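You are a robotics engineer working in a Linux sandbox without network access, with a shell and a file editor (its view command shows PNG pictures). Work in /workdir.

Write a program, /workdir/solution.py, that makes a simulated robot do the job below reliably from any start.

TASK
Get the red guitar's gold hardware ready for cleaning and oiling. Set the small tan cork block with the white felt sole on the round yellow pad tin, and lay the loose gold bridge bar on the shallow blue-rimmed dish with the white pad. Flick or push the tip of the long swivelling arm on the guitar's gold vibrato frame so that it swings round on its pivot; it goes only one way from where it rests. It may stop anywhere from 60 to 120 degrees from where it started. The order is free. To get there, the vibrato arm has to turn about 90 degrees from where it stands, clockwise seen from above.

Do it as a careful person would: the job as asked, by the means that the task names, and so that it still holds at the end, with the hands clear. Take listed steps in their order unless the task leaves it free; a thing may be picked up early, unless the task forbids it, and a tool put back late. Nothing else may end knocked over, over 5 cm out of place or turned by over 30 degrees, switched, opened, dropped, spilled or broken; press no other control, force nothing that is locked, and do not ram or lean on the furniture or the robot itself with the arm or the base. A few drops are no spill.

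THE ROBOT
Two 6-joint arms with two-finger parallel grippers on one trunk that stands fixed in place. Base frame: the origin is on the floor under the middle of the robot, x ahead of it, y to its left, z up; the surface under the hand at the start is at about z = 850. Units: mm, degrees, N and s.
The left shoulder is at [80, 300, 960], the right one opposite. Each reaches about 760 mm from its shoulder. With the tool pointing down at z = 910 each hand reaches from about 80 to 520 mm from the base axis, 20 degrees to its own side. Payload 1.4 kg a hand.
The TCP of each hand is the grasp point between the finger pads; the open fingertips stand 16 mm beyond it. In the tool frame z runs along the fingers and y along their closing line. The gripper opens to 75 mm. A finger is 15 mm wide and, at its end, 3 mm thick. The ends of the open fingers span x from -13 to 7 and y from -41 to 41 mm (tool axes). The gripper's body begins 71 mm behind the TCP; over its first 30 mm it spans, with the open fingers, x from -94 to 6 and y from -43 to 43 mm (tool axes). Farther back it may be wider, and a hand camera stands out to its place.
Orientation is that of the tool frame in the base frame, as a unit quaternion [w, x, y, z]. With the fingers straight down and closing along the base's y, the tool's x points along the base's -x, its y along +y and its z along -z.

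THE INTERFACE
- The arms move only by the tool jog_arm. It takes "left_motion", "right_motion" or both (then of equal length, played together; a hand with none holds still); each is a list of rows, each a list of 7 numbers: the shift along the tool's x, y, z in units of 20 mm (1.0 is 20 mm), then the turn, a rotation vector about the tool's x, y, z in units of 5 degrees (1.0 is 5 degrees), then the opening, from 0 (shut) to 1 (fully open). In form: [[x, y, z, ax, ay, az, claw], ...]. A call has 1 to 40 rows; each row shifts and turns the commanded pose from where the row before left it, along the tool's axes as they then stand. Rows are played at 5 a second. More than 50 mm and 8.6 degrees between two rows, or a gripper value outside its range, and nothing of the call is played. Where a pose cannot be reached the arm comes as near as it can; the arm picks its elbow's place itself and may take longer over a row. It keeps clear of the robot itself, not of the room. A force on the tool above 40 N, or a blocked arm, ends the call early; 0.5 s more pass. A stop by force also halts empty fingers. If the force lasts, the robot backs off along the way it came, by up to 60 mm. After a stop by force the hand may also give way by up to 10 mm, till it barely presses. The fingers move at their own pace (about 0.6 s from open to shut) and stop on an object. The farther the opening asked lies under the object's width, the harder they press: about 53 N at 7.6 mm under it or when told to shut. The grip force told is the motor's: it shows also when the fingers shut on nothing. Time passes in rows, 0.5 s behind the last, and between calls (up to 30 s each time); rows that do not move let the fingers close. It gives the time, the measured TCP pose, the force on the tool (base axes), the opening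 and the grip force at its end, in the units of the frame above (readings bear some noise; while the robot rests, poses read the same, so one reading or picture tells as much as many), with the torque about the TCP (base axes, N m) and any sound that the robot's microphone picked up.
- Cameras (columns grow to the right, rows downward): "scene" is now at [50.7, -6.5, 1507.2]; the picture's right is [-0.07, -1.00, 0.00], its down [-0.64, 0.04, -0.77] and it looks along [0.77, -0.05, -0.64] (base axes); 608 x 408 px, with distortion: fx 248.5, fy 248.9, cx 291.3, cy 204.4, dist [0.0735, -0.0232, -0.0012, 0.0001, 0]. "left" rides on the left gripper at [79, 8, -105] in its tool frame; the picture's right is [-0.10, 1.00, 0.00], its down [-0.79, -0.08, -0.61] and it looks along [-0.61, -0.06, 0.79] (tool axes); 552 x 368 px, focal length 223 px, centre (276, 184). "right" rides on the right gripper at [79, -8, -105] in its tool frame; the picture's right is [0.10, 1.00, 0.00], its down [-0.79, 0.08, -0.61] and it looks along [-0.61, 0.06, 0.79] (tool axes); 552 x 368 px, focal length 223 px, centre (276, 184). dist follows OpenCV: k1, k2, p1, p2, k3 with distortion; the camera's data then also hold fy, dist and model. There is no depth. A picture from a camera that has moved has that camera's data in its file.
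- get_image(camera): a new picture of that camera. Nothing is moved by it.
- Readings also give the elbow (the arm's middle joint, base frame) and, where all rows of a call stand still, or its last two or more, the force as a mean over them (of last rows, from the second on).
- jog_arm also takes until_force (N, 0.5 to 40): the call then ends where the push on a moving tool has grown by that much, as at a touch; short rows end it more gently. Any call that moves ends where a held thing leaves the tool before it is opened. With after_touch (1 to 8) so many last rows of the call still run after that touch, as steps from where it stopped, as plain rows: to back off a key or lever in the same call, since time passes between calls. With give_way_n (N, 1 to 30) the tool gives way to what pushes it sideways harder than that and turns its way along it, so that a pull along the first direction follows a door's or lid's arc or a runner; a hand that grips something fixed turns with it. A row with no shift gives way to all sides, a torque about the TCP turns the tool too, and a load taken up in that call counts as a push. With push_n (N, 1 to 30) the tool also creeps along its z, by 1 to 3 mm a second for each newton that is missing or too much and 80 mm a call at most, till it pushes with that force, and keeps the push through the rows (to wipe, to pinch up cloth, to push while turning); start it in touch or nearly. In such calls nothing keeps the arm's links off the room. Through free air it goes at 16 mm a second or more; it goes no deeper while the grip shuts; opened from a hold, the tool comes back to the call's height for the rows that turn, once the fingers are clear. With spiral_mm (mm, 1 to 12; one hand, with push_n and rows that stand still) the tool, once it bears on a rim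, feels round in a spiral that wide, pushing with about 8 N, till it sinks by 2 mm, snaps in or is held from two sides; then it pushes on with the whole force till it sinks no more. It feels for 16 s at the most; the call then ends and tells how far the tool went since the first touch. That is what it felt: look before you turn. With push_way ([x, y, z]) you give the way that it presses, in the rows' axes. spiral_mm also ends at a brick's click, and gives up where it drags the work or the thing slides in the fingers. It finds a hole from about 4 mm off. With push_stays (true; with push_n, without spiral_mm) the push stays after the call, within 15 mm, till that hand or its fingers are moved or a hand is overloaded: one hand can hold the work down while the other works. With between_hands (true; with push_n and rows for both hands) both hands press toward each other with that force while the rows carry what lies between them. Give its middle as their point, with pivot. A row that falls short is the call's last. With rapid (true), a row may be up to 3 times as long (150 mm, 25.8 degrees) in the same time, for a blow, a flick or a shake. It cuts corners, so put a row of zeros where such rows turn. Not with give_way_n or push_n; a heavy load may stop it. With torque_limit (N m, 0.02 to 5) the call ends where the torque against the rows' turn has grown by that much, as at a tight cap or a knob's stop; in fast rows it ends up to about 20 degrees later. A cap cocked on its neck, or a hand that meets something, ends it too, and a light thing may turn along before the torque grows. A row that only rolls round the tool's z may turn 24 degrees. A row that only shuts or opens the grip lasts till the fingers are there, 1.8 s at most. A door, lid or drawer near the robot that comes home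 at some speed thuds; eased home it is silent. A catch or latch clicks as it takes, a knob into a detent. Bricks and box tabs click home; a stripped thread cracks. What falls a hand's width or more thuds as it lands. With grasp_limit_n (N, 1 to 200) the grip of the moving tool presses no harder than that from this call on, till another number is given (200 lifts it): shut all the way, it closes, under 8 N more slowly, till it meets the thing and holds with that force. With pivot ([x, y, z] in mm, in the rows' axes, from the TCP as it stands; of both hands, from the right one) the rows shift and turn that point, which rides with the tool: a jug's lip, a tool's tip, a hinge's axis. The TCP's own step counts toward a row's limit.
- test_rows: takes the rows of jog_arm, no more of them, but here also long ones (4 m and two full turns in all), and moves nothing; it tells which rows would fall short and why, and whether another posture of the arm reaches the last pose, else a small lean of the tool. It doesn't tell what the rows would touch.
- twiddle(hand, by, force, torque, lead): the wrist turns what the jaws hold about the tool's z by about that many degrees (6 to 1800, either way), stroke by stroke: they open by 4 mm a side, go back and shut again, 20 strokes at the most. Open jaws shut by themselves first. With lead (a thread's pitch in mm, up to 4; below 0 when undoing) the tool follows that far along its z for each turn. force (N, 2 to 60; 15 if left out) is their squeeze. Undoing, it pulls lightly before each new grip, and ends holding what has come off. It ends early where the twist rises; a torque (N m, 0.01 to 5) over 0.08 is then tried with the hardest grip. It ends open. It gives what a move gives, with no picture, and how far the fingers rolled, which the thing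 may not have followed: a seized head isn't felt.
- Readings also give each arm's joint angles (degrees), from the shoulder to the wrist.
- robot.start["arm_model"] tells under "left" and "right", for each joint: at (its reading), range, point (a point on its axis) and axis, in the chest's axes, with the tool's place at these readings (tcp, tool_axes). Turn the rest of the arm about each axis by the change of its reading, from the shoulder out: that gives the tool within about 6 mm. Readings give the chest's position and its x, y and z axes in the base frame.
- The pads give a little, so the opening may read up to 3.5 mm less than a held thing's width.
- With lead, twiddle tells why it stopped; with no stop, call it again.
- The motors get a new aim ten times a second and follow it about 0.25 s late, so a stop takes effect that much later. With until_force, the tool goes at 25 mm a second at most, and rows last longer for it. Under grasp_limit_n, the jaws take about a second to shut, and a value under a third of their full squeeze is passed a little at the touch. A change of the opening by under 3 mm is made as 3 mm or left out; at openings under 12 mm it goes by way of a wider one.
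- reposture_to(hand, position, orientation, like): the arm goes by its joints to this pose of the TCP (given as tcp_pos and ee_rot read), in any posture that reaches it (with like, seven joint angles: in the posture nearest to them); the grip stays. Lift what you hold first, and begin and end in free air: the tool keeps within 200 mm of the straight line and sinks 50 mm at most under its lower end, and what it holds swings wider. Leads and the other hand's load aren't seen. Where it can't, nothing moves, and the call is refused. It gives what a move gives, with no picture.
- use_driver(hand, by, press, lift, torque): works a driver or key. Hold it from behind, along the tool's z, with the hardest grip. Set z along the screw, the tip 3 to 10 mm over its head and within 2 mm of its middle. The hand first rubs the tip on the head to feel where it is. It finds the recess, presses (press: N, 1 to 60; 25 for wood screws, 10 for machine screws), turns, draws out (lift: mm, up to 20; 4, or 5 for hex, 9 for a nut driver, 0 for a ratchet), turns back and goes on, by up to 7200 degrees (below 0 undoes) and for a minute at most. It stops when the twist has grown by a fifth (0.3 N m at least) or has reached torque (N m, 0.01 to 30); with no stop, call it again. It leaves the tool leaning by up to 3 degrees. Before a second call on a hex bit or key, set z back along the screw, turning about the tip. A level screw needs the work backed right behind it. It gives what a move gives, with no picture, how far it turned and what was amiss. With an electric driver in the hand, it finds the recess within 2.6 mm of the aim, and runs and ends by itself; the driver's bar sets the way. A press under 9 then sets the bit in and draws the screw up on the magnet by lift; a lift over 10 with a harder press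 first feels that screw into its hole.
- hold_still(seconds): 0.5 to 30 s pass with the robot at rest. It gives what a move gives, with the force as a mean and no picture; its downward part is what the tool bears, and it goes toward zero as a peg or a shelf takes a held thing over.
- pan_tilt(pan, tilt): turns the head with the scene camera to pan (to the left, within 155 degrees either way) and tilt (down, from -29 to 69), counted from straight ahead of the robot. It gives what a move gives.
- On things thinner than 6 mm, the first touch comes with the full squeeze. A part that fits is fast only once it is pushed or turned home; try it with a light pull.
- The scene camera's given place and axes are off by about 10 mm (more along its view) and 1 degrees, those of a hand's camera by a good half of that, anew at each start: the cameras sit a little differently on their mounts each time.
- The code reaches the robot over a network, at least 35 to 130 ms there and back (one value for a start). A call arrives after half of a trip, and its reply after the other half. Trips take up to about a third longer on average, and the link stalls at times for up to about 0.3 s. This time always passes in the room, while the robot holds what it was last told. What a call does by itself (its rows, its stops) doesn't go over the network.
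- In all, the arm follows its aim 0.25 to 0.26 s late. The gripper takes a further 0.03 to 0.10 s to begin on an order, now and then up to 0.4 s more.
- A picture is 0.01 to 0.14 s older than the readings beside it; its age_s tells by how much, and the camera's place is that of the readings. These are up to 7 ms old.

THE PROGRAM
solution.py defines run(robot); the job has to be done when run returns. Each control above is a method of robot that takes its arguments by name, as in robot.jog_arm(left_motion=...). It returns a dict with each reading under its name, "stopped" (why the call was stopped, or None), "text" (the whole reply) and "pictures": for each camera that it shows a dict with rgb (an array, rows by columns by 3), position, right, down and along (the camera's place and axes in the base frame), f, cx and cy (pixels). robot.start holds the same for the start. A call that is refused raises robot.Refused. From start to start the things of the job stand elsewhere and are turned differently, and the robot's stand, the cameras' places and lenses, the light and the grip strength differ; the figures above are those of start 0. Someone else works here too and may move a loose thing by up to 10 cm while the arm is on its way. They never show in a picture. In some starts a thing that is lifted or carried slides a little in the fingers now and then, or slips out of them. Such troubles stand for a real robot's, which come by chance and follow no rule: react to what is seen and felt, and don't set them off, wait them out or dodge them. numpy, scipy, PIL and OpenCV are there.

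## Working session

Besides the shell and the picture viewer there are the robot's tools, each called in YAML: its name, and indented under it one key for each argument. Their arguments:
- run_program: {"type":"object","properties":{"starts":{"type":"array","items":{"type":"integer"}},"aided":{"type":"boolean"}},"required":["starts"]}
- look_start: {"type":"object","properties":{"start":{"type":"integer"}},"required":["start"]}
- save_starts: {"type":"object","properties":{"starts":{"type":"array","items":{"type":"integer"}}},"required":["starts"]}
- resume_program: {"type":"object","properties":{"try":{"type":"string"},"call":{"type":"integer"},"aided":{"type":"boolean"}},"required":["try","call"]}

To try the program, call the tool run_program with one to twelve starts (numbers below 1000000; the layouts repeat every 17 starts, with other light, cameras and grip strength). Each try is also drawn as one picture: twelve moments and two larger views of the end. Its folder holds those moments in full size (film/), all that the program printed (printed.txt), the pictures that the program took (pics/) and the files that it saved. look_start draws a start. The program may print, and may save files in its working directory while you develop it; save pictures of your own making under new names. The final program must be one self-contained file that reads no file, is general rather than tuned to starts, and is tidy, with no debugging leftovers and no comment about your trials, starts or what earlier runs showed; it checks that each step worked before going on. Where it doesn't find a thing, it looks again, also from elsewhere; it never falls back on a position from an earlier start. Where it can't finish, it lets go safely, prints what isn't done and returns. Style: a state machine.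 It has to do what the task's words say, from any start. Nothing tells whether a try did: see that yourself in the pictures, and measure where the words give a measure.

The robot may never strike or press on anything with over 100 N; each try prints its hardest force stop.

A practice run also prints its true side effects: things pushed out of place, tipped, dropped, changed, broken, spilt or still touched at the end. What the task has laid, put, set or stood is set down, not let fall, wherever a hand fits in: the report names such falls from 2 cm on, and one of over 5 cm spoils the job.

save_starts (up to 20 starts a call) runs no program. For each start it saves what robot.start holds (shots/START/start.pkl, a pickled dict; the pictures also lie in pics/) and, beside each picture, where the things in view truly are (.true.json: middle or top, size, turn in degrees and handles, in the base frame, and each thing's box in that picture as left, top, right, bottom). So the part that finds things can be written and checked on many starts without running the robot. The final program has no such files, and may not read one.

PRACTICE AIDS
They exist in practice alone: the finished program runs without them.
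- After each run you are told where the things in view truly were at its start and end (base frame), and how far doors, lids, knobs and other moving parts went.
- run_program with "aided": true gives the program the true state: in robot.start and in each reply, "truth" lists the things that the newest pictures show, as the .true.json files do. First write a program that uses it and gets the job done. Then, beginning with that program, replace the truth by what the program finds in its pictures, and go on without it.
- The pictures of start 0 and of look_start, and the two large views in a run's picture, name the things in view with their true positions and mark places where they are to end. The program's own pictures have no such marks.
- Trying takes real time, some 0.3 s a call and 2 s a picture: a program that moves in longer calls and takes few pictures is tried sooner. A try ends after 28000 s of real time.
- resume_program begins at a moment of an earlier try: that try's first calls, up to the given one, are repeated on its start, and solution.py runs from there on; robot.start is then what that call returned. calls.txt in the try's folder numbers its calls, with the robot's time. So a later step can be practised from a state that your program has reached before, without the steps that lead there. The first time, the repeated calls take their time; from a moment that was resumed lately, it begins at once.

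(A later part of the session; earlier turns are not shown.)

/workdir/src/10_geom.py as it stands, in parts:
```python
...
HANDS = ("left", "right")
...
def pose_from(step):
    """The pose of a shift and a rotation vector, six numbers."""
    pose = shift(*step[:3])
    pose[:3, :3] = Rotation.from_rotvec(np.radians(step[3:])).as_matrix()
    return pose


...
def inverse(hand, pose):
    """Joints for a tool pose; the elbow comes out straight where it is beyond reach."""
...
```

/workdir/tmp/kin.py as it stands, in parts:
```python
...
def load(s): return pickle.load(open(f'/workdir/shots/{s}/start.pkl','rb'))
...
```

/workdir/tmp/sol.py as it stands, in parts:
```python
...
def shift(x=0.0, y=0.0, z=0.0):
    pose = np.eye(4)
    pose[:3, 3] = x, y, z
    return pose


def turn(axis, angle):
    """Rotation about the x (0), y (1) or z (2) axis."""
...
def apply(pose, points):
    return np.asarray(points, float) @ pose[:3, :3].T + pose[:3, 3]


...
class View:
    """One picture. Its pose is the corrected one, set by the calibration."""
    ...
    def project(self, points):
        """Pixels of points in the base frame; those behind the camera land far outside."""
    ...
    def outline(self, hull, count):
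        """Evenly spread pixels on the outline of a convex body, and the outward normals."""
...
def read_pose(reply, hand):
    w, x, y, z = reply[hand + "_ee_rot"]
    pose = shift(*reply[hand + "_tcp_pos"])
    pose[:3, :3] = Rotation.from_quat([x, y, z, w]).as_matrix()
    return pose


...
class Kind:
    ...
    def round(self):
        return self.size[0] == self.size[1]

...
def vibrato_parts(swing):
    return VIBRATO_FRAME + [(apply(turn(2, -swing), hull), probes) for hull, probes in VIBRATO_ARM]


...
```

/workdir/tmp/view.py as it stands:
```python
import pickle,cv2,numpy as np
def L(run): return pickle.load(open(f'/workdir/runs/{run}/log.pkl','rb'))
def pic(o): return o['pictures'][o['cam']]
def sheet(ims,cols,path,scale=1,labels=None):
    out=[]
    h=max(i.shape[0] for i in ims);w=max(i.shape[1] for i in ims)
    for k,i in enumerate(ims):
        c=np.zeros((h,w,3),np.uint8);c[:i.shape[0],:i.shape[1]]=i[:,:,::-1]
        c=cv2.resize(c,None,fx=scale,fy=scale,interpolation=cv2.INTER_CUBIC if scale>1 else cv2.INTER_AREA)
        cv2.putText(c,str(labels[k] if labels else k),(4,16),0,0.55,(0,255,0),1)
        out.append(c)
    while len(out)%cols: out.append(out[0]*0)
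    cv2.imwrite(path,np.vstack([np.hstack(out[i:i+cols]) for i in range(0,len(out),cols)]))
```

```bash
cd /workdir; cat runs/008_start0/log.txt | cut -c1-170
```

```text
CALIBRATE call 0 t 0 cpu 0
   mv 1 l [394.4 302.3 939.9] err [-3.  -0.2 -5.3] rot [-0.1  0.8  0. ] e 69/70 F [-1.4  0.6 -2.4] w 75.0
   mv 2 r [ 395.7 -301.   937.9] err [-1.7 -0.9 -6.4] rot [0.  0.9 0.2] e 69/70 F [-3.3 -0.6 -2.8] w 75.0
   mv 3 l [329.5 421.  988.3] err [-0.5  1.  -1.7] rot [-0.4  0.4 -0.3] e 82/83 F [6.4 2.2 3.2] w 75.0
   mv 4 r [ 330.4 -420.1  990.1] err [ 0.4 -0.1  0.1] rot [0.6 0.2 0.3] e 82/83 F [ 5.3 -1.6  2.6] w 75.0
  fingers left True [ 5.1  1.5 -7.6]
   mv 5 l [377.7 259.7 958.6] err [-2.3 -0.3 -1.4] rot [ 0.1  0.4 -0.2] e 80/81 F [-7.7  0.6 -3.3] w 75.0
  view 0 left
   mv 7 l [449.  190.3 951.9] err [-1.   0.3  1.9] rot [-0.  -0.1 -0.4] e 75/76 F [ 3.9 -1.8  0.9] w 75.0
  view 1 left
   mv 9 l [480.8 132.1 986.1] err [ 0.8  2.1 -3.9] rot [ 0.7  0.3 -0.5] e 87/88 F [ 5.1 -2.3  0.2] w 75.0
  view 2 left
   mv 11 l [ 555.6  169.9 1029.1] err [-4.4 -0.1 -0.9] rot [0.6 0.4 0.5] e 80/81 F [-6.4  2.6 -2.8] w 75.0
  view 3 left
   mv 13 l [504.2 229.  999.2] err [ 4.2 -1.  -0.8] rot [ 0.1 -0.3  0.4] e 87/88 F [ 1.3 -0.9 -0.5] w 75.0
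  view 4 left
   mv 15 l [520.4 111.7 953.4] err [0.4 1.7 3.4] rot [-0.1 -0.4  0. ] e 62/63 F [-8.4  3.  -2.9] w 75.0
  view 5 left
   mv 17 l [413.6 129.8 990.9] err [ 3.6 -0.2  0.9] rot [0.2 0.2 0.1] e 92/93 F [ 5.6 -0.6  2. ] w 75.0
  view 6 left
   mv 19 l [330.  419.  989.9] err [-0.  -1.  -0.1] rot [-0.2  0.  -0. ] e 82/83 F [-2.7 -2.6 -3.1] w 75.0
  fingers right True [ 2.  -5.5 -8.1]
   mv 20 r [ 378.1 -260.3  962. ] err [-1.9 -0.3  2. ] rot [-0.1  0.2 -0. ] e 80/81 F [-6.9 -0.4 -2.9] w 75.0
  view 7 right
   mv 22 r [ 446.1 -192.7  951.2] err [-3.9 -2.7  1.2] rot [-0.4  0.4  0.7] e 75/77 F [-5.5 -2.6 -2. ] w 75.0
  view 8 right
   mv 24 r [ 479.3 -130.5  986.7] err [-0.7 -0.5 -3.3] rot [-0.8  0.3  0.7] e 87/88 F [ 0.1 -1.3 -1. ] w 75.0
  view 9 right
   mv 26 r [ 557.2 -168.  1029.2] err [-2.8  2.  -0.8] rot [-0.5  0.3 -0.5] e 80/81 F [0.1 1.2 0.4] w 75.0
  view 10 right
   mv 28 r [ 501.1 -228.8  998.5] err [ 1.1  1.2 -1.5] rot [ 0.1 -0.2 -0.7] e 88/89 F [ 0.1  0.1 -0.8] w 75.0
  view 11 right
   mv 30 r [ 519.7 -113.4  951.8] err [-0.3 -3.4  1.8] rot [ 0.6 -0.5 -0.2] e 63/64 F [-8.6 -3.8 -3.7] w 75.0
  view 12 right
   mv 32 r [ 413.1 -129.5  989.1] err [ 3.1  0.5 -0.9] rot [-0.1  0.  -0.2] e 92/93 F [6.1 2.2 3.3] w 75.0
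  view 13 right
   mv 34 r [ 329.8 -416.7  991.3] err [-0.2  3.3  1.3] rot [ 0.3 -0.4  0.2] e 83/84 F [-2.2  2.1 -2.5] w 75.0
  view 14 scene
  solve [ 64 104  60 206 172 162  71  50  35  50  95  97  58  45  83] 
      l [-0.1 -0.2 -0.   0.5  1.5 -1.2  0.2  0.4  1.1  0.2 -1.5  0.8 -0.3  4.3  0.9 -7.1  0.4  0.7  0.2] 
      r [-0.1  0.3 -0.  -0.3  0.9 -3.1  0.2  0.4  1.1  0.2  0.1 -0.5 -0.2  1.8 -6.6 -8.2 -0.5 -0.2  0.2] 
      s [ -0.   -0.   -0.   -0.   -0.   -0.    0.1   0.4   1.1   0.2  -0.   -0.   -0.    2.4 -10.4  12.9  -2.    0.9   0.1]
SURVEY call 36 t 47.8 cpu 12
  view 15 scene
  findvib [845.7   7.2 943. ] -112 c 0.38
  find cork block [490.8 -92.4 850. ] 26 c 0.91 v 1.00
  find pad tin [ 476.2 -270.9  850. ] 0 c 0.88 v 1.00
  find dish [472.  186.6 850. ] 0 c 0.30 v 1.00
  find bridge bar [458.7 -26.2 850. ] 20 c 0.78 v 1.00
CHOOSE call 38 t 52.1 cpu 14
REACH call 38 t 52.1 cpu 14
  plan cork block ('right', np.float64(0.4), 36.0, 'tilt 15', '[ 476.2 -270.9  861.5] 0')
   mv 39 r [491.1 -94.9 935.7] err [ 1.  -2.2  4.4] rot [-0.2 -0.2 -0.1] e 38/40 F [-5.7 -2.3 -0.8] w 75.0
  view 16 right
  find cork block [493.3 -94.1 850. ] 26 c 0.65 v 1.00
GRASP call 40 t 57.1 cpu 15
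   mv 41 r [494.4 -94.5 910.9] err [ 1.7 -0.1  6.6] rot [-0.3 -0.5 -0.2] e 43/45 F [3.6 2.5 2.3] w 75.0
   mv 42 r [491.7 -95.5 902.6] err [ 0.7 -1.2  4.9] rot [-0.2 -0.2 -0.5] e 45/47 F [-4.4 -1.2  1. ] w 75.0
  settle [-1.  -1.1 -1.7]
  view 17 right
  find cork block [ 453.9 -129.8  850. ] 21 c 0.55 v 0.78
  grip 56.0 -> 56.1 0.1 [491.8 -95.8 902.5]
   mv 45 r [492.  -95.8 954.9] err [ 1.  -1.4  2.2] rot [ 0.1 -0.3 -0.3] e 30/33 F [-7.6 -3.7 -3.4] w 56.1
  grip 75.0 -> 75.0 0.0 [492.1 -95.7 955.5]
REACH call 46 t 63.6 cpu 15
  plan cork block ('right', np.float64(0.0), 36.0, 'tilt 5', '[ 476.2 -270.9  861.5] 0')
   mv 47 r [ 455.6 -127.7  926.1] err [ 1.3  2.  -4.5] rot [ 0.   0.5 -0.5] e 41/43 F [11.2  5.   2.8] w 75.0
  view 18 right
  find cork block [ 444.  -134.8  850. ] 22 c 0.72 v 1.00
REACH call 48 t 65.1 cpu 15
  plan cork block ('right', np.float64(0.0), 36.0, 'tilt 5', '[ 476.2 -270.9  861.5] 0')
   mv 49 r [ 444.4 -132.4  926.8] err [-0.   2.3 -3.8] rot [0.2 0.9 0.1] e 46/48 F [11.2  3.9  1.8] w 75.0
  view 19 right
  find cork block [ 443.8 -134.9  850. ] 22 c 0.71 v 1.00
GRASP call 50 t 66.5 cpu 16
   mv 51 r [ 443.7 -133.5  900. ] err [-0.5  1.2 -3.6] rot [ 0.2  0.8 -0. ] e 53/55 F [8.4 3.5 0.8] w 75.0
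   mv 52 r [ 443.9 -134.2  901.8] err [-0.8  1.7 -5.3] rot [0.3 0.9 0.2] e 54/55 F [6.  3.3 1.3] w 75.0
  settle [-0.3  0.5 -1.8]
  view 20 right
  find cork block [ 442.5 -136.   850. ] 22 c 0.68 v 1.00
   mv 54 r [ 443.1 -136.3  880. ] err [-0.5  1.3 -0.8] rot [0.4 0.4 0.2] e 60/61 F [6.3 3.3 1. ] w 56.1
   mv 55 r [ 443.3 -136.1  879.5] err [-0.   1.   3.2] rot [ 0.5 -0.3 -0. ] e 60/61 F [-3.   0.1  0.5] w 56.1
   mv 56 r [ 442.5 -136.4  875.9] err [-0.4  0.4  3.5] rot [ 0.5 -0.2 -0.2] e 59/61 F [-5.6 -2.  -1.1] w 56.1
  settle [-0.4 -0.6  0.3]
  grip 0.0 -> 35.1 52.8 [ 442.8 -136.   875.6]
CARRY call 57 t 73.5 cpu 16
   mv 58 r [ 441.3 -135.6  898.4] err [-1.6  0.2 -7.1] rot [ 0.1  1.1 -0.1] e 54/56 F [ 5.   1.4 -0.4] w 35.1
   mv 59 r [ 443.2 -135.1  905.9] err [-1.1  1.  -6.8] rot [ 0.1  1.  -0.3] e 54/55 F [ 2.   0.5 -1.8] w 35.1
  settle [0.4 0.8 0.3]
   mv 60 r [ 474.4 -270.1  906.6] err [-2.1  1.   1. ] rot [ 0.2  0.1 -0.6] e 54/56 F [-4.9  1.1 -2.9] w 35.1
PLACE call 60 t 77.8 cpu 16
   mv 61 r [ 476.2 -271.6  905.5] err [-2.5  0.5  3.5] rot [ 0.5  0.1 -0.5] e 54/55 F [-5.6 -0.4 -1.5] w 35.1
   mv 62 r [ 478.3 -271.3  904.3] err [-0.8  0.3  4.7] rot [ 0.6 -0.3 -0.5] e 54/55 F [-1.  -0.2  1.3] w 35.1
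  settle [ 1.7 -0.2  1.2]
  view 21 right
  find pad tin [ 476.5 -273.6  850. ] 0 c 0.73 v 0.44
   mv 64 r [ 478.8 -273.1  886.6] err [1.2 1.  5.8] rot [ 0.5 -0.9 -0.2] e 57/58 F [-0.8  0.2  1. ] w 35.1
  settle [2.  0.7 1. ]
  grip 56.0 -> 56.1 0.1 [ 477.4 -273.1  884.7]
   mv 66 r [ 476.8 -274.7  931.1] err [-0.8 -0.6 -4.7] rot [ 0.4  0.5 -0. ] e 46/48 F [-2.8  1.  -1.6] w 56.1
  grip 75.0 -> 75.0 0.1 [ 476.7 -274.3  932.1]
  view 22 right
  find cork block [ 487.2 -270.9  850. ] -2 c 0.51 v 1.00
  find cork block [ 477.8 -272.9  861.5] -1 c 0.47 v 1.00
SURVEY call 68 t 85.2 cpu 16
   mv 69 r [ 332.8 -420.6  989.9] err [ 2.8 -0.6 -0.1] rot [0.6 0.4 0.1] e 81/82 F [ 4.2 -1.   2.6] w 75.0
  view 23 scene
  find cork block [ 607.9 -488.4  850. ] 88 c 0.71 v 1.00
  find dish [472.  186.6 850. ] 0 c 0.29 v 1.00
  find bridge bar [459.  -25.9 850. ] 21 c 0.79 v 1.00
CHOOSE call 71 t 88.5 cpu 17
REACH call 71 t 88.5 cpu 17
  plan cork block ('right', np.float64(4.4), 60.0, 'tilt 35', '[ 476.5 -273.6  861.5] 105')
   mv 72 r [ 600.9 -490.   935.1] err [-4.1 -1.7  3.9] rot [0.3 0.1 0.5] e 31/34 F [-11.6   3.8  -3.8] w 75.0
  view 24 right
  find cork block [ 605.3 -494.9  850. ] 91 c 0.55 v 1.00
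GRASP call 73 t 91.8 cpu 17
   mv 74 r [ 603.3 -492.8  907.5] err [0.8 2.2 3.4] rot [ 0.4 -0.  -0.2] e 36/38 F [-7.8  4.1 -0.7] w 75.0
   mv 75 r [ 601.9 -497.2  906.5] err [0.2 0.  5.8] rot [ 0.5 -0.2 -0.1] e 36/38 F [-12.6   6.8  -2.1] w 75.0
   mv 76 r [ 602.9 -495.3  906.5] err [ 0.7 -0.3  8.1] rot [ 0.6 -0.5 -0.1] e 36/39 F [ 4.2 -1.4  2. ] w 75.0
   mv 77 r [ 601.7 -495.3  901.6] err [ 0.  -0.6  5.6] rot [ 0.4 -0.2 -0.1] e 36/39 F [-12.6   5.4  -2.5] w 75.0
   mv 78 r [ 602.2 -494.9  902.1] err [-0.3 -0.6  3.6] rot [ 0.4 -0.1  0. ] e 37/39 F [0.9 0.4 0.5] w 75.0
  settle [-0.3  0.1 -2. ]
  view 25 right
  find cork block [ 615.3 -508.5  850. ] -178 c 0.35 v 1.00
  grip 75.0 -> 75.0 0.1 [ 602.2 -494.9  902. ]
   mv 81 r [ 601.7 -493.7  944.3] err [-0.7  0.7 -9.2] rot [0.  1.2 0.1] e 31/34 F [ 0.9  0.4 -1.2] w 75.0
  grip 75.0 -> 75.0 0.1 [ 601.7 -493.9  944.5]
REACH call 82 t 100.3 cpu 18
  plan cork block ('right', np.float64(4.5), 60.0, 'tilt 35', '[ 476.5 -273.6  861.5] 120')
   mv 83 r [ 603.9 -495.2  941.9] err [ 1.5 -0.2 10.8] rot [ 0.4 -1.  -0.2] e 28/31 F [ 2.9 -1.7  2. ] w 75.0
  view 26 right
  find cork block [ 605.4 -498.2  850. ] 91 c 0.64 v 1.00
GRASP call 84 t 101.4 cpu 18
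   mv 85 r [ 602.4 -498.   908.3] err [-0.   0.3  4.2] rot [ 0.4 -0.  -0. ] e 35/37 F [10.2 -4.3  3.1] w 75.0
   mv 86 r [ 602.7 -498.3  907. ] err [0.2 0.2 7. ] rot [ 0.3 -0.4  0. ] e 35/38 F [ 6.8 -2.8  2.4] w 75.0
   mv 87 r [ 602.3 -498.   904.4] err [0.1 0.4 7.3] rot [ 0.3 -0.5 -0. ] e 36/38 F [ 6.1 -1.8  3.2] w 75.0
  settle [-0.1  0.2  0.3]
  view 27 right
  find cork block [ 614.4 -510.4  850. ] 2 c 0.36 v 1.00
  grip 75.0 -> 75.0 0.1 [ 602.1 -498.7  904. ]
   mv 90 r [ 601.3 -498.6  941.8] err [ -0.9  -0.1 -10.3] rot [-0.2  1.2  0.5] e 29/32 F [ 8.4 -4.1  1.7] w 75.0
  grip 75.0 -> 75.0 0.1 [ 601.3 -498.8  941.8]
REACH call 91 t 108.3 cpu 18
  plan cork block ('right', np.float64(4.5), 60.0, 'tilt 35', '[ 476.5 -273.6  861.5] 120')
   mv 92 r [ 601.4 -498.9  936.5] err [-1.1 -0.7  5.3] rot [ 0.2 -0.3  0.1] e 27/31 F [-14.7   7.3  -3.9] w 75.0
  view 28 right
  find cork block [ 604.  -499.3  850. ] 92 c 0.57 v 1.00
GRASP call 93 t 109.5 cpu 18
   mv 94 r [ 600.5 -499.2  902.5] err [-0.5  0.2 -1.6] rot [0.3 0.4 0.4] e 36/38 F [ 7.3 -3.4  2.3] w 75.0
  settle [-0.5  0.2 -1.6]
  view 29 right
  find cork block [ 615.3 -511.   850. ] -178 c 0.37 v 1.00
  grip 75.0 -> 75.0 0.1 [ 599.9 -499.1  901.7]
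   mv 97 r [ 601.2 -498.4  952.3] err [ 0.2  0.9 -6.8] rot [-0.1  0.9  0.1] e 28/31 F [12.1 -5.5  3. ] w 75.0
  grip 75.0 -> 75.0 0.1 [ 601.1 -498.7  952.1]
REACH call 98 t 115.2 cpu 19
  plan cork block ('right', np.float64(4.5), 60.0, 'tilt 35', '[ 476.5 -273.6  861.5] 120')
   mv 99 r [ 602.4 -499.2  940.7] err [1.3 0.2 9.5] rot [ 0.5 -0.9 -0.3] e 27/31 F [ 0.6 -0.1  1.6] w 75.0
  view 30 right
  find cork block [ 604.8 -499.4  850. ] 91 c 0.63 v 1.00
GRASP call 100 t 116.2 cpu 19
   mv 101 r [ 603.4 -499.3  913.4] err [1.5 0.1 9.2] rot [ 0.  -0.3 -0.5] e 33/36 F [ 7.8 -4.5  2.7] w 75.0
   mv 102 r [ 600.8 -497.6  896.7] err [0.4 1.9 1.8] rot [-0.   0.1 -0.5] e 37/39 F [ 7.7 -4.4  1.8] w 75.0
   mv 103 r [ 600.2 -499.5  899.5] err [-1.2  1.8 -2.8] rot [-0.   0.4 -0.3] e 37/39 F [-6.5  3.2 -2.3] w 75.0
   mv 104 r [ 604.4 -501.1  912.6] err [1.3 0.1 5.7] rot [ 0.3 -0.4 -0.4] e 34/36 F [ 1.5 -0.2 -0.4] w 75.0
   mv 105 r [ 600.7 -499.6  902.5] err [ 0.2 -0.1  4.1] rot [ 0.3 -0.1 -0.2] e 36/38 F [ 3.9 -1.4  2.2] w 75.0
  settle [-1.2 -0.2 -1.6]
  view 31 right
  find cork block [ 614.6 -511.   850. ] 1 c 0.37 v 1.00
  grip 75.0 -> 75.0 0.0 [ 600.8 -499.2  902.2]
   mv 108 r [ 599.8 -497.5  944.6] err [-0.7  2.1 -8.8] rot [-0.2  0.8 -0. ] e 31/34 F [ 0.7 -1.4 -2. ] w 75.0
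  grip 75.0 -> 75.0 0.1 [ 599.6 -498.6  944.9]
REACH call 109 t 125.1 cpu 19
  plan cork block ('right', np.float64(4.5), 60.0, 'tilt 35', '[ 476.5 -273.6  861.5] 120')
SURVEY call 109 t 125.1 cpu 19
   mv 110 r [ 333.8 -419.9  990.3] err [3.8 0.1 0.3] rot [-0.  -0.3 -0.7] e 81/83 F [ 4.1 -2.6  3.1] w 75.0
  view 32 scene
  find cork block [ 608.1 -488.1  850. ] 87 c 0.72 v 1.00
  find pad tin [ 475.2 -268.4  850. ] 0 c 0.12 v 1.00
  find dish [472.  186.6 850. ] 0 c 0.29 v 1.00
  find bridge bar [459.  -25.9 850. ] 21 c 0.79 v 1.00
  view 33 scene
  find pad tin [ 477.  -271.2  850. ] 0 c 0.14 v 1.00
  view 34 scene
  find pad tin [594.2 189.3 850. ] 0 c 0.12 v 1.00
  view 35 scene
  find pad tin [ 477.6 -269.   850. ] 0 c 0.12 v 1.00
CHOOSE call 118 t 134.2 cpu 20
REACH call 118 t 134.2 cpu 20
  plan bridge bar ('left', np.float64(1.8), 12.0, 'tilt 30', '[472.  186.6 861.5] 45')
   mv 119 l [455.2 -28.3 928. ] err [ 0.3 -0.9  3.2] rot [ 0.1  0.1 -0.2] e 29/32 F [-8.4  9.7 -3.6] w 75.0
  view 36 left
  find bridge bar [461.6 -23.7 850. ] 21 c 0.70 v 1.00
GRASP call 120 t 137.7 cpu 20
   mv 121 l [457.6 -28.7 892.6] err [ 0.  -3.5  2.3] rot [0.1 0.2 0. ] e 38/40 F [ 1.3 -2.8  2.6] w 75.0
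   mv 122 l [456.  -22.7 881.2] err [-1.6 -0.9 -6.9] rot [-0.8  0.8  0.5] e 41/43 F [ 5.3 -5.2  1.3] w 75.0
   mv 123 l [457.1 -23.7 888.3] err [-2.1  0.5 -9. ] rot [-1.2  0.7  0.6] e 40/42 F [ 0.6 -1.  -1.2] w 75.0
   mv 124 l [459.7 -25.5 893.8] err [ 0.   0.2 -5.5] rot [-1.   0.5  0.3] e 39/41 F [-1.8  1.7 -2.8] w 75.0
   mv 125 l [457.8 -26.2 890.6] err [ 0.1 -0.8 -5.3] rot [-0.9  0.2  0.2] e 40/42 F [ 7.6 -7.9  1.7] w 75.0
  settle [ 0.1 -1.   0.2]
  view 37 left
  find bridge bar [461.1 -24.7 850. ] 20 c 0.66 v 1.00
   mv 127 l [457.7 -25.5 873.2] err [ 0.7 -0.1 -2. ] rot [-0.7 -0.   0.2] e 45/46 F [ 5.7 -6.4  1.6] w 32.5
   mv 128 l [456.8 -25.6 869.6] err [ 0.4  0.5 -2.3] rot [-0.4 -0.1  0.1] e 45/47 F [ 0.2 -1.2 -0.1] w 32.5
  settle [-0.3  0.6 -0.3]
  grip 0.0 -> 10.7 53.2 [457.  -25.4 869.7]
CARRY call 129 t 146.3 cpu 21
   mv 130 l [456.9 -24.9 896.4] err [-0.2  1.3 -3.5] rot [-0.3  0.2  0.1] e 38/41 F [-2.7  3.5 -1.8] w 10.7
  settle [-0.2  1.3 -3.5]
   mv 131 l [466.6 184.8 895. ] err [-1.9  0.5 -4.8] rot [-0.9  0.4  0.6] e 75/76 F [ 6.2 -3.4  0.4] w 10.7
PLACE call 131 t 150.5 cpu 21
   mv 132 l [468.2 183.2 896.8] err [-2.2 -0.5 -5.2] rot [-0.8  0.4  0.6] e 76/77 F [ 8.3 -3.9 -0.2] w 10.7
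  settle [-0.4 -1.  -0.4]
  view 38 left
  find dish [473.4 188.1 850. ] 0 c 0.76 v 0.86
   mv 134 l [473.  184.8 889.3] err [ 0.9 -1.5  4.4] rot [ 0.3 -0.1 -0.1] e 78/79 F [ 1.1 -0.4  1.6] w 10.7
   mv 135 l [470.6 186.4 880.9] err [ 1.6 -1.   5.5] rot [ 0.4 -0.2 -0.4] e 79/80 F [-0.4 -1.6  1.9] w 10.7
  settle [0.7 0.6 1.2]
  grip 32.0 -> 31.7 0.0 [470.3 186.  880.4]
   mv 137 l [468.  187.4 923.1] err [-1.   0.1 -7.2] rot [-0.7  0.4  0.4] e 71/72 F [-4.5  1.8 -3.1] w 31.7
  grip 75.0 -> 75.0 0.0 [468.2 187.3 923.4]
  view 39 left
  find bridge bar [483.8 196.7 850. ] 46 c 0.74 v 1.00
  find bridge bar [473.  187.4 861.5] 45 c 0.71 v 1.00
SURVEY call 139 t 158.8 cpu 21
   mv 140 l [333.1 420.8 990. ] err [ 3.1  0.8 -0. ] rot [-0.7 -0.3 -0.3] e 82/82 F [3.8 1.3 2. ] w 75.0
  view 40 scene
  find cork block [ 608.6 -488.1  850. ] 85 c 0.70 v 1.00
  find pad tin [ 474.6 -268.6  850. ] 0 c 0.13 v 1.00
  find bridge bar [480.  190.6 850. ] 44 c 0.72 v 1.00
  find bridge bar [473.  187.5 861.5] 44 c 0.70 v 1.00
  view 41 scene
  find pad tin [ 476.6 -271.   850. ] 0 c 0.14 v 1.00
  view 42 scene
  find pad tin [ 474.1 -267.4  850. ] 0 c 0.11 v 1.00
  view 43 scene
  find pad tin [593.6 189.1 850. ] 0 c 0.12 v 1.00
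CHOOSE call 148 t 167.9 cpu 22
AIM call 148 t 167.9 cpu 22
   mv 149 r [ 690.1  -80.6 1046.4] err [-0.2 -4.3  3.4] rot [ 0.3 -0.4 -0.5] e 44/46 F [-11.8  -3.1  -2.8] w 0.0
  view 44 right
   mv 151 r [ 739.2 -106.9  995.5] err [-2.9 -0.   2.5] rot [ 0.7 -0.2  0.4] e 41/42 F [-13.3  -1.8  -0.9] w 0.0
  view 45 right
  solve [ 64 106  71 209 172 160  75  50  35  50  95  97  58  57 105 121  83] 
      l [-0.1 -0.1 -0.   0.5  1.6 -1.2  0.2  0.4  1.1  0.2 -1.6  1.1  0.2  4.3  0.9 -7.2  0.4  0.7  0.2] 
      r [-0.1  0.2 -0.  -0.3  1.  -3.2  0.1  0.4  1.1  0.2  0.2 -0.8 -0.8  1.8 -6.6 -8.2 -0.5 -0.1  0.2] 
      s [  0.    0.    0.    0.    0.    0.    0.2   0.4   1.1   0.2   0.    0.    0.    2.7 -10.8  12.4  -2.    0.9   0.2]
  vib [854.9   6.5 935.5] -113 swing 0.0
PUSH call 152 t 173.3 cpu 25
   mv 153 r [768.4 -98.9 967.2] err [-1.9 -2.6  6.1] rot [-0.5  0.1 -0.4] e 29/31 F [-10.7  -2.9  -0.5] w 0.0
   mv 154 r [773.7 -96.7 940.3] err [-1.1 -1.7  5.9] rot [ 0.1  0.1 -0.3] e 27/29 F [-10.3  -2.8   0.7] w 0.0
   mv 155 r [774.3 -95.9 931.1] err [-1.5 -2.6  2.5] rot [ 0.6  0.2 -0.7] e 27/28 F [-9.2 -2.5  0.8] w 0.0
   mv 156 r [776.2 -95.  935.9] err [-0.2 -2.5  4. ] rot [ 0.1  0.  -0.2] e 26/28 F [-8.6 -1.8  1.2] w 0.0
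  settle [1.4 0.1 1.5]
   mv 157 r [758.7 -66.  921.5] err [ 1.3 -3.7 -8.7] rot [ 0.4 -0.5  0.2] e 31/32 F [10.6  2.5 -1.5] w 0.0
   mv 158 r [744.9 -35.3 931.9] err [  0.1  -2.6 -10.9] rot [ 1.1 -0.3 -0. ] e 30/31 F [-1.5 -0.5 -1.2] w 0.0
   mv 159 r [738.6  -4.6 948.9] err [-1.  -3.5  3.6] rot [ 0.2 -0.4 -0.4] e 28/29 F [-11.1  -5.    1.3] w 0.0
   mv 160 r [742.4  27.4 936.5] err [ 0.6 -2.6  5.2] rot [ 0.  -0.1 -0.5] e 22/24 F [-4.4 -3.3  1.5] w 0.0
   mv 161 r [743.8  35.2 934.7] err [ 0.5 -2.3  4.9] rot [ 0.2 -0.1 -0.5] e 20/22 F [4.  1.1 0.9] w 0.0
   mv 162 r [732.5  23.8 960.9] err [ -1.4   2.7 -12.8] rot [ 1.2 -0.1 -0.3] e 31/32 F [ 2.7  0.4 -0.9] w 0.0
   mv 163 r [711.2   1.7 981.7] err [ 1.5  2.1 -3.8] rot [-0.1 -0.3  0.4] e 37/38 F [10.6  4.3 -0.6] w 0.0
  view 46 right
   mv 165 r [ 656.2   23.4 1035.8] err [2.4 1.7 0.3] rot [-0.7 -0.1 -0.5] e 42/44 F [9.1 4.2 1.3] w 0.0
  view 47 right
  vib [854.9   6.5 935.5] -113 swing 64.0
SURVEY call 166 t 194.2 cpu 26
   mv 167 r [ 332.4 -420.3  990.8] err [ 2.4 -0.3  0.8] rot [ 0.3 -0.1  0.4] e 81/82 F [ 5.9 -2.   3.3] w 74.5
  view 48 scene
  find cork block [ 607.2 -487.9  850. ] 84 c 0.73 v 1.00
  find pad tin [ 475.6 -268.6  850. ] 0 c 0.12 v 1.00
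  find bridge bar [479.7 190.9 850. ] 44 c 0.78 v 1.00
  find bridge bar [472.4 187.5 861.5] 44 c 0.75 v 1.00
  view 49 scene
  find pad tin [ 476.6 -270.6  850. ] 0 c 0.13 v 1.00
  view 50 scene
  find pad tin [589.1 193.6 850. ] 0 c 0.13 v 1.00
  view 51 scene
  find pad tin [ 475.4 -269.4  850. ] 0 c 0.12 v 1.00
CHOOSE call 175 t 204.3 cpu 27
AIM call 175 t 204.3 cpu 27
   mv 176 l [ 684.2   88.9 1040.4] err [-3.1 -0.   4.9] rot [ 0.2 -0.  -0.1] e 50/52 F [ 1.  -0.1  0.2] w 0.0
  view 52 left
   mv 178 l [706.9  33.9 984.8] err [-2.2  1.  -0.7] rot [0.7 0.  0.3] e 46/48 F [-2.   1.3 -0.5] w 0.0
  view 53 left
  solve [ 64 111 124 240 185 163  80  48  35  50  95  95  58  61 115 123  83 189 201] 
      l [-0.2  0.1 -0.   0.2  1.5 -1.3  0.2  0.4  1.1  0.2 -1.7  1.2 -0.1  4.1  0.8 -7.4  0.4  0.7  0.2] 
      r [-0.1  0.2 -0.  -0.3  1.  -3.2  0.1  0.4  1.1  0.2  0.2 -0.8 -0.5  1.7 -6.6 -8.2 -0.5 -0.1  0.2] 
      s [ -0.   -0.   -0.   -0.   -0.   -0.    0.1   0.4   1.1   0.2  -0.   -0.   -0.    3.3 -11.6  12.5  -2.1   0.8   0.2]
  vib [853.9   8.1 935.9] -112 swing 64.0
PUSH call 179 t 211.3 cpu 32
   mv 180 l [731.7  27.6 967.4] err [-0.3 -1.   6.2] rot [-0.8  0.1 -0.5] e 32/34 F [-15.4   7.2  -1.1] w 0.0
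   mv 181 l [735.   25.9 937.8] err [-1.4 -1.   3.6] rot [ 0.2  0.1 -0.5] e 31/34 F [-7.8  4.1  0.5] w 0.0
   mv 182 l [736.4  26.5 938.1] err [-1.3 -1.5  7.5] rot [-0.   0.  -0.4] e 31/34 F [ 3.1 -1.3  0.3] w 0.0
   mv 183 l [737.   27.2 934.3] err [-0.6 -1.2  7.6] rot [-0.   0.  -0.2] e 31/34 F [ 0.2 -1.2  1.3] w 0.0
  settle [0.7 0.3 0.1]
   mv 184 l [750.3  59.6 931.2] err [-1.4 -2.3  4.5] rot [-0.2 -0.  -0.1] e 33/35 F [-5.3  2.7  1. ] w 0.0
   mv 185 l [757.8  71.2 937. ] err [-0.3 -0.8  7. ] rot [-0.3  0.1 -0.3] e 31/33 F [-7.6  2.8  1. ] w 0.0
   mv 186 l [745.7  65.5 967.3] err [ 4.6  0.3 -8.4] rot [ 0.  -0.2  0.1] e 34/36 F [ 3.7 -0.8 -0.4] w 0.0
   mv 187 l [727.5  65.5 973.8] err [  1.9   2.1 -12.1] rot [1.4 0.2 0.6] e 42/44 F [14.3 -6.4 -1. ] w 0.0
  view 54 left
   mv 189 l [ 705.6  118.2 1035.3] err [ 4.6 -0.2 -0.6] rot [-0.7 -0.  -0.2] e 47/48 F [10.9 -3.5  1.4] w 0.0
  view 55 left
  vib [853.9   8.1 935.9] -112 swing 82.0
SURVEY call 190 t 226.7 cpu 32
   mv 191 l [333.3 420.1 989.7] err [ 3.3  0.1 -0.3] rot [-0.3 -0.   0.5] e 81/82 F [3.  0.7 0.3] w 74.5
  view 56 scene
  find cork block [ 607.4 -486.6  850. ] 89 c 0.71 v 1.00
  find pad tin [ 477.8 -224.4  850. ] 0 c 0.12 v 1.00
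  find bridge bar [480.2 190.1 850. ] 44 c 0.75 v 1.00
  find bridge bar [472.8 186.8 861.5] 44 c 0.72 v 1.00
  view 57 scene
  find pad tin [ 477.6 -270.6  850. ] 0 c 0.15 v 1.00
  view 58 scene
  find pad tin [591.9 191.8 850. ] 0 c 0.12 v 1.00
  view 59 scene
  find pad tin [ 474.7 -269.6  850. ] 0 c 0.11 v 1.00
CHOOSE call 199 t 237.2 cpu 33
FINISH call 199 t 237.2 cpu 33
END {'cork block': '[ 607.4 -486.6  850. ] 89', 'dish': '[473.4 188.1 850. ] 0', 'bridge bar': '[472.8 186.8 861.5] 44'} table 850.0
```

View /workdir/runs/008_start0/film.png

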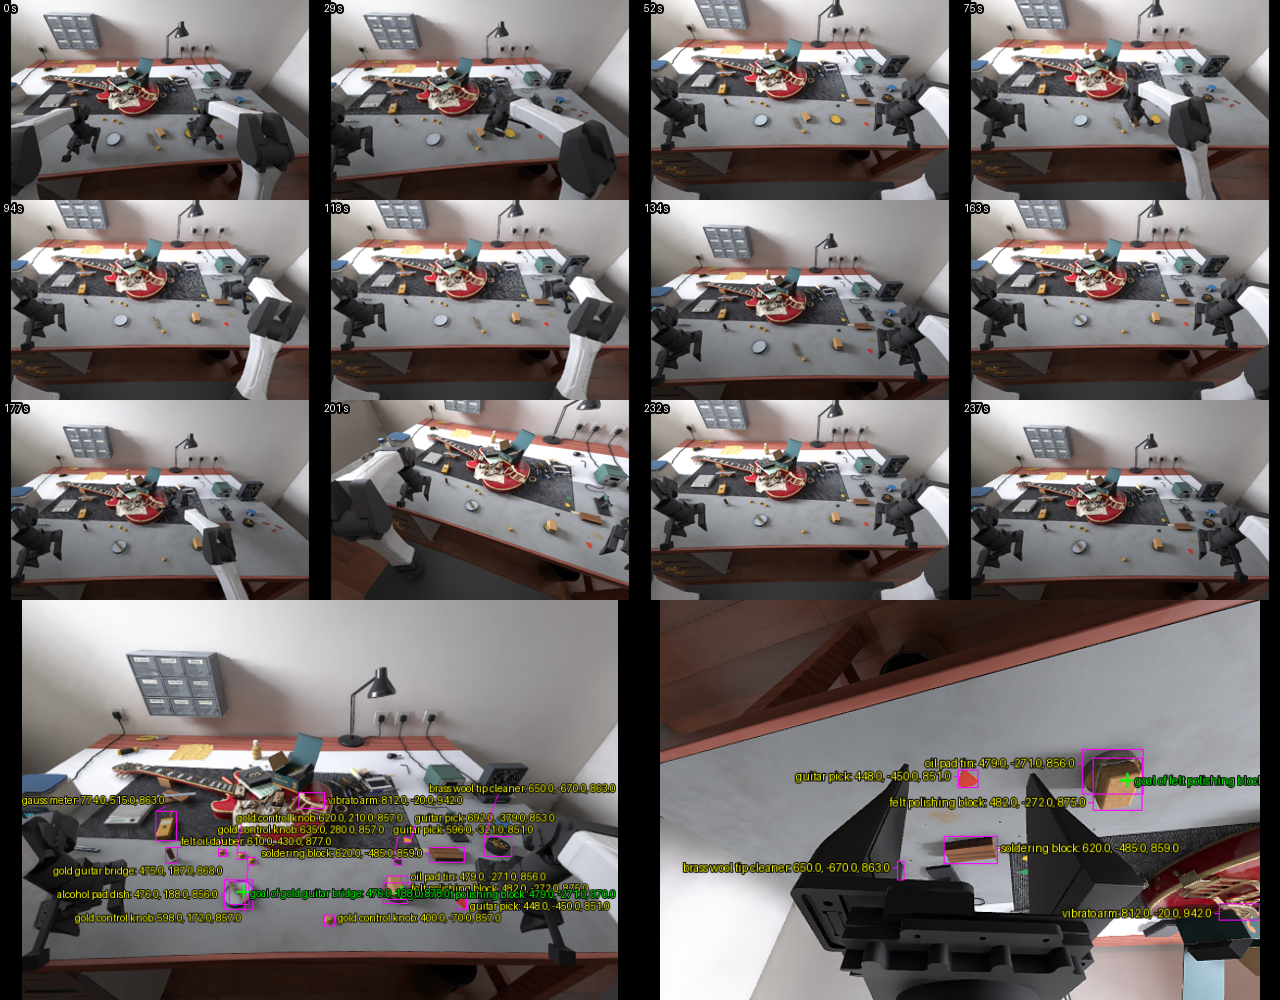

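```bash
cd /workdir/tmp && cat > lg.py <<'E'
import pickle,glob,cv2,numpy as np
from sol import *
from view import sheet
np.set_printoptions(precision=1,suppress=True,linewidth=200)
def log(run):
    d=glob.glob(f'/workdir/runs/{run}*')[0]; l=pickle.load(open(d+'/log.pkl','rb')); vs=[]
    for x in l['views']:
        v=View.__new__(View); v.__dict__.update(x); vs.append(v)
    l['views']=vs; return l
def crop(v,P,im,size=380,pad=1.3):
    uv=v.project(P);c=(uv.max(0)+uv.min(0))/2;r=np.ptp(uv,axis=0).max()*pad/2;s=size/2/r
    M=np.array([[s,0,size/2-c[0]*s],[0,s,size/2-c[1]*s]])
    return cv2.warpAffine(im,M,(size,size),flags=cv2.INTER_CUBIC),lambda p:tuple(int(x) for x in (M@np.r_[p,1]).round())
def draw(v,im,f,parts,pose,col):
    for hull,n in parts:
        for p in v.outline(apply(pose,hull),abs(n)*2)[0]: cv2.circle(im,f(p),1,col,-1)
def vibcrop(v,pose,swing,size=500,pad=1.3,marks=True,alt=None):
    parts=vibrato_parts(swing);P=apply(pose,np.concatenate([h for h,_ in parts+vibrato_parts(0)]))
    im,f=crop(v,P,v.rgb,size,pad)
    if marks: draw(v,im,f,parts,pose,(0,255,0))
    if alt is not None: draw(v,im,f,parts,alt,(0,200,255))
    return im
E
python3 - <<'E'
from lg import *
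l=log('008');V=l['views'];pose=V[46].vib
true=shift(855,6,944)@turn(2,-112.5)
sheet([vibcrop(V[i],pose,0,440,1.1) for i in (44,45,46,47,52,53)],3,'a.png',labels=(44,45,46,47,52,53))
print([ (x['name'],x) for x in V[44].truth if 'vibrato' in x['name']])
E
```

```text
[('vibrato arm', {'name': 'vibrato arm', 'centre': [813.0, -21.0, 942.0], 'handles': [[781.0, -56.0, 942.0]], 'moves': 'turns', 'axis': [0.0, 0.0, -1.0], 'pivot': [855.0, 6.0, 944.0], 'now': 0.0, 'shut_open': [0.0, 130.0]}), ('vibrato rocker', {'name': 'vibrato rocker', 'centre': [836.0, -2.0, 925.0], 'moves': 'turns', 'axis': [-0.93, 0.37, 0.0], 'pivot': [817.0, -4.0, 916.0], 'now': -0.0, 'shut_open': [-2.0, 12.0]})]
```

View /workdir/tmp/a.png

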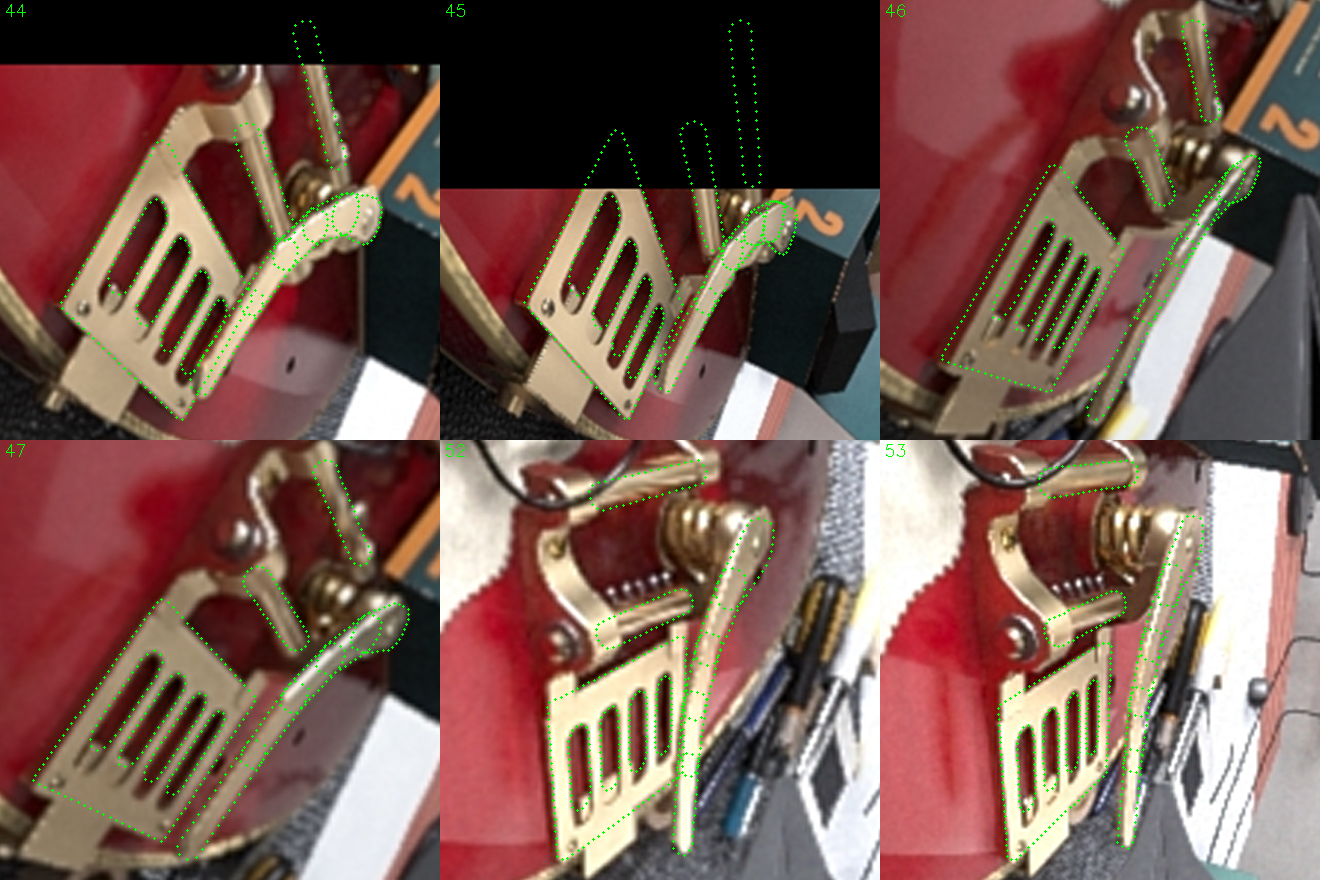

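```bash
cd /workdir/tmp && cat > fr.py <<'E'
from lg import *
def series(run):
    l=log(run);out={h:[] for h in HANDS};cmd={h:read_pose(l['start'],h) for h in HANDS}
    for name,k,o in l['calls']:
        if name!='jog_arm': continue
        for h in HANDS:
            if h+'_motion' not in k: continue
            qs=[inverse(h,cmd[h])]
            for r in k[h+'_motion']:
                cmd[h]=cmd[h]@pose_from(np.array(r[:6])*[20,20,20,5,5,5]);qs.append(inverse(h,cmd[h]))
            out[h].append((np.array(qs),inverse(h,read_pose(o,h)),np.array(o[h+'_force']),o))
            if o['stopped'] or 'out of reach' in o['text']: cmd[h]=read_pose(o,h)
    return out
if __name__=='__main__':
    np.set_printoptions(precision=2,suppress=True,linewidth=200)
    S=series('008');prev=None
    for qs,q,F,o in S['right'][9:34]+S['right'][-15:]:
        print('d',qs[-1]-qs[0],'err',q-qs[-1],'mv',q-prev if prev is not None else '');prev=q
E
python3 fr.py
```

```text
d [-44.18   3.6  -10.24  24.8    1.71 -85.87] err [ 0.67 -0.75  0.52 -0.23 -0.39  0.89] mv 
d [ 50.03  38.99 -42.33  -1.89  -1.49   6.54] err [-0.35 -0.19 -0.66  0.64  0.3  -0.44] mv [ 49.    39.54 -43.52  -1.01  -0.8    5.21]
d [-0.32  0.26  5.68 -5.95  0.02 -0.06] err [-0.18 -0.16 -1.19  0.9   0.36 -0.4 ] mv [-0.15  0.29  5.15 -5.69  0.08 -0.02]
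d [ 0.18  0.19  1.14 -0.87 -0.36  0.4 ] err [-0.19 -0.28 -0.62  0.69  0.26 -0.67] mv [ 0.17  0.07  1.71 -1.08 -0.47  0.13]
d [ 0. -0. -0.  0. -0.  0.] err [-0.15 -0.22 -0.71  0.76 -0.01 -0.43] mv [ 0.04  0.06 -0.09  0.08 -0.26  0.23]
d [ -0.     1.3  -14.81  13.52   0.    -0.  ] err [-0.15 -0.21 -0.13  0.05 -0.03 -0.44] mv [ -0.     1.31 -14.23  12.81  -0.03  -0.01]
d [ 0.  0. -0.  0.  0.  0.] err [-0.2  -0.13 -0.4   0.23  0.06 -0.22] mv [-0.05  0.07 -0.27  0.18  0.09  0.22]
d [-2.38 -3.48 11.22  1.9  -0.02  2.62] err [ 0.21  1.24 -1.07  0.36 -0.03 -0.33] mv [-1.97 -2.1  10.55  2.03 -0.11  2.52]
d [-0.04 -3.24  5.48 -2.23  0.07 -0.79] err [ 0.34  1.33 -1.28  0.86 -0.24  0.43] mv [ 0.08 -3.15  5.27 -1.73 -0.14 -0.04]
d [ 0.02  0.21  5.79 -6.    0.02 -0.22] err [ 0.22  0.93 -0.68  0.5  -0.15  0.2 ] mv [-0.1  -0.19  6.39 -6.35  0.11 -0.45]
d [-0.22 -0.93  0.67 -0.5   0.15 -0.2 ] err [ 0.34  1.14 -0.61  0.4  -0.33  0.52] mv [-0.1  -0.72  0.75 -0.61 -0.03  0.12]
d [-0.2   0.31  5.49 -5.97  0.17 -0.15] err [ 0.3   0.43 -0.5   0.44 -0.43  0.54] mv [-0.24 -0.4   5.6  -5.93  0.07 -0.13]
d [ 0.04  0.78 -0.21 -0.    0.09 -0.02] err [ 0.31 -0.37 -0.13  0.2  -0.53  0.27] mv [ 0.05 -0.03  0.15 -0.24 -0.01 -0.29]
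d [-0.01  0.8  -0.36  0.23  0.1   0.27] err [ 0.29 -0.38 -0.18  0.39 -0.55  0.1 ] mv [-0.04  0.79 -0.41  0.42  0.08  0.09]
d [ 0.  0.  0. -0.  0.  0.] err [ 0.22 -0.2  -0.4   0.49 -0.29  0.05] mv [-0.06  0.18 -0.22  0.1   0.26 -0.05]
d [ 0.31 -1.43 -5.24  6.37 -0.53  0.27] err [ 0.13  1.02  0.02  0.05 -0.04  0.01] mv [ 0.22 -0.21 -4.82  5.93 -0.27  0.23]
d [-0.13 -1.02 -0.02 -0.05  0.04 -0.01] err [ 0.25  1.09 -0.19  0.1  -0.14 -0.04] mv [-0.01 -0.95 -0.23  0.01 -0.05 -0.05]
d [-19.36   1.18  -0.25   0.16  -0.23   2.1 ] err [ 0.27 -0.39  0.44  0.1  -0.21 -0.28] mv [-19.34  -0.3    0.37   0.17  -0.3    1.85]
d [-0.35  0.65 -0.28 -0.34  0.43  0.22] err [ 0.33 -0.6   0.22  0.49 -0.52 -0.22] mv [-0.3   0.44 -0.5   0.05  0.12  0.28]
d [-0.05  0.21  0.21 -0.38  0.32 -0.06] err [ 0.33 -0.65 -0.03  0.37 -0.64 -0.2 ] mv [-0.05  0.17 -0.03 -0.5   0.2  -0.05]
d [-0.35  0.67  3.21 -3.47  0.14 -0.36] err [ 0.33 -0.82 -0.03 -0.01 -0.54  0.17] mv [-0.35  0.49  3.21 -3.84  0.24  0.01]
d [ 0.  0.  0. -0.  0.  0.] err [ 0.28 -0.5  -0.08  0.29 -0.37  0.13] mv [-0.05  0.32 -0.05  0.3   0.17 -0.04]
d [ -0.    -0.92 -10.99  11.91   0.    -0.  ] err [ 0.08  0.36  0.52 -0.36 -0.4   0.05] mv [ -0.2   -0.06 -10.39  11.26  -0.03  -0.08]
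d [ 0.  0. -0.  0.  0.  0.] err [ 0.13  0.35  0.3  -0.14 -0.41  0.1 ] mv [ 0.05 -0.01 -0.21  0.22 -0.    0.05]
d [-26.95 -34.64  35.8   -6.48   0.11  -7.26] err [ 0.43  0.92 -0.99  0.38 -0.71  0.52] mv [-26.64 -34.07  34.51  -5.96  -0.19  -6.84]
d [ 39.32  38.38 -36.95 -56.08   1.49  82.79] err [-0.3  -0.34 -0.48  1.02 -0.17 -0.65] mv [ 38.59  37.12 -36.45 -55.44   2.02  81.62]
d [ -4.49  11.71  -4.54 -13.13   4.32  -1.31] err [ 0.15 -0.91  0.56  1.02 -0.49  0.34] mv [ -4.04  11.14  -3.5  -13.13   4.01  -0.32]
d [  1.27  10.75 -12.33   2.12  -4.08  11.46] err [-0.24 -1.42  1.78 -0.83  0.29 -0.42] mv [  0.89  10.24 -11.12   0.26  -3.3   10.7 ]
d [ 0.02  3.52 -0.85 -2.68 -0.02  0.01] err [-0.16 -0.88  0.28  0.72  0.26 -0.35] mv [ 0.09  4.06 -2.35 -1.13 -0.06  0.08]
d [ 0.17  0.93 -0.38 -0.66 -0.26  0.35] err [-0.25 -0.73  0.2   1.17  0.38 -0.79] mv [ 0.08  1.08 -0.45 -0.21 -0.14 -0.1 ]
d [ 0.09 -0.18  0.13 -0.48 -0.13  0.44] err [-0.24 -0.54  0.06  0.56  0.23 -0.28] mv [ 0.1   0.01 -0.02 -1.08 -0.27  0.95]
d [ 2.55 -2.68  3.71  1.15  0.35 -0.85] err [-0.24  0.7   0.23 -0.5  -0.32  0.05] mv [ 2.55 -1.45  3.89  0.08 -0.19 -0.52]
d [ 2.43 -1.24 -0.79  2.42  0.3  -0.14] err [-0.17  0.78 -0.01  0.33 -0.12 -0.16] mv [ 2.49 -1.16 -1.03  3.24  0.5  -0.35]
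d [ 2.75  1.94 -3.05 -0.44 -1.26  0.57] err [-0.17 -1.16  1.17  0.2  -0.27 -0.47] mv [ 2.75  0.01 -1.86 -0.57 -1.4   0.26]
d [ 2.95  5.37 -3.73 -5.84 -3.57  1.2 ] err [-0.23 -0.59 -0.13  0.77  0.12 -0.58] mv [ 2.9   5.93 -5.04 -5.26 -3.18  1.09]
d [ 0.77  1.78 -1.86 -1.43 -1.34  0.31] err [-0.18 -0.6  -0.18  0.94  0.03 -0.59] mv [ 0.81  1.78 -1.9  -1.26 -1.43  0.3 ]
d [-1.09 -9.87  9.64  0.23  1.05 -0.29] err [ 0.31  0.91  0.01  0.26 -0.36 -0.21] mv [-0.6  -8.36  9.82 -0.45  0.66  0.09]
d [ -2.79  -7.78   6.35   6.3    8.73 -12.97] err [ 0.21  0.71 -0.25 -0.66 -0.42  0.52] mv [ -2.89  -7.98   6.09   5.39   8.66 -12.25]
d [  4.45 -12.14   5.62  12.47  -4.27   1.31] err [ 0.05  0.56 -0.58 -0.65 -0.01 -0.48] mv [  4.29 -12.28   5.29  12.47  -3.86   0.31]
d [-48.3  -40.46  38.84  56.26  -1.42 -82.79] err [ 0.22  0.39 -0.6   0.08 -0.3   0.59] mv [-48.13 -40.63  38.81  56.99  -1.71 -81.72]
```

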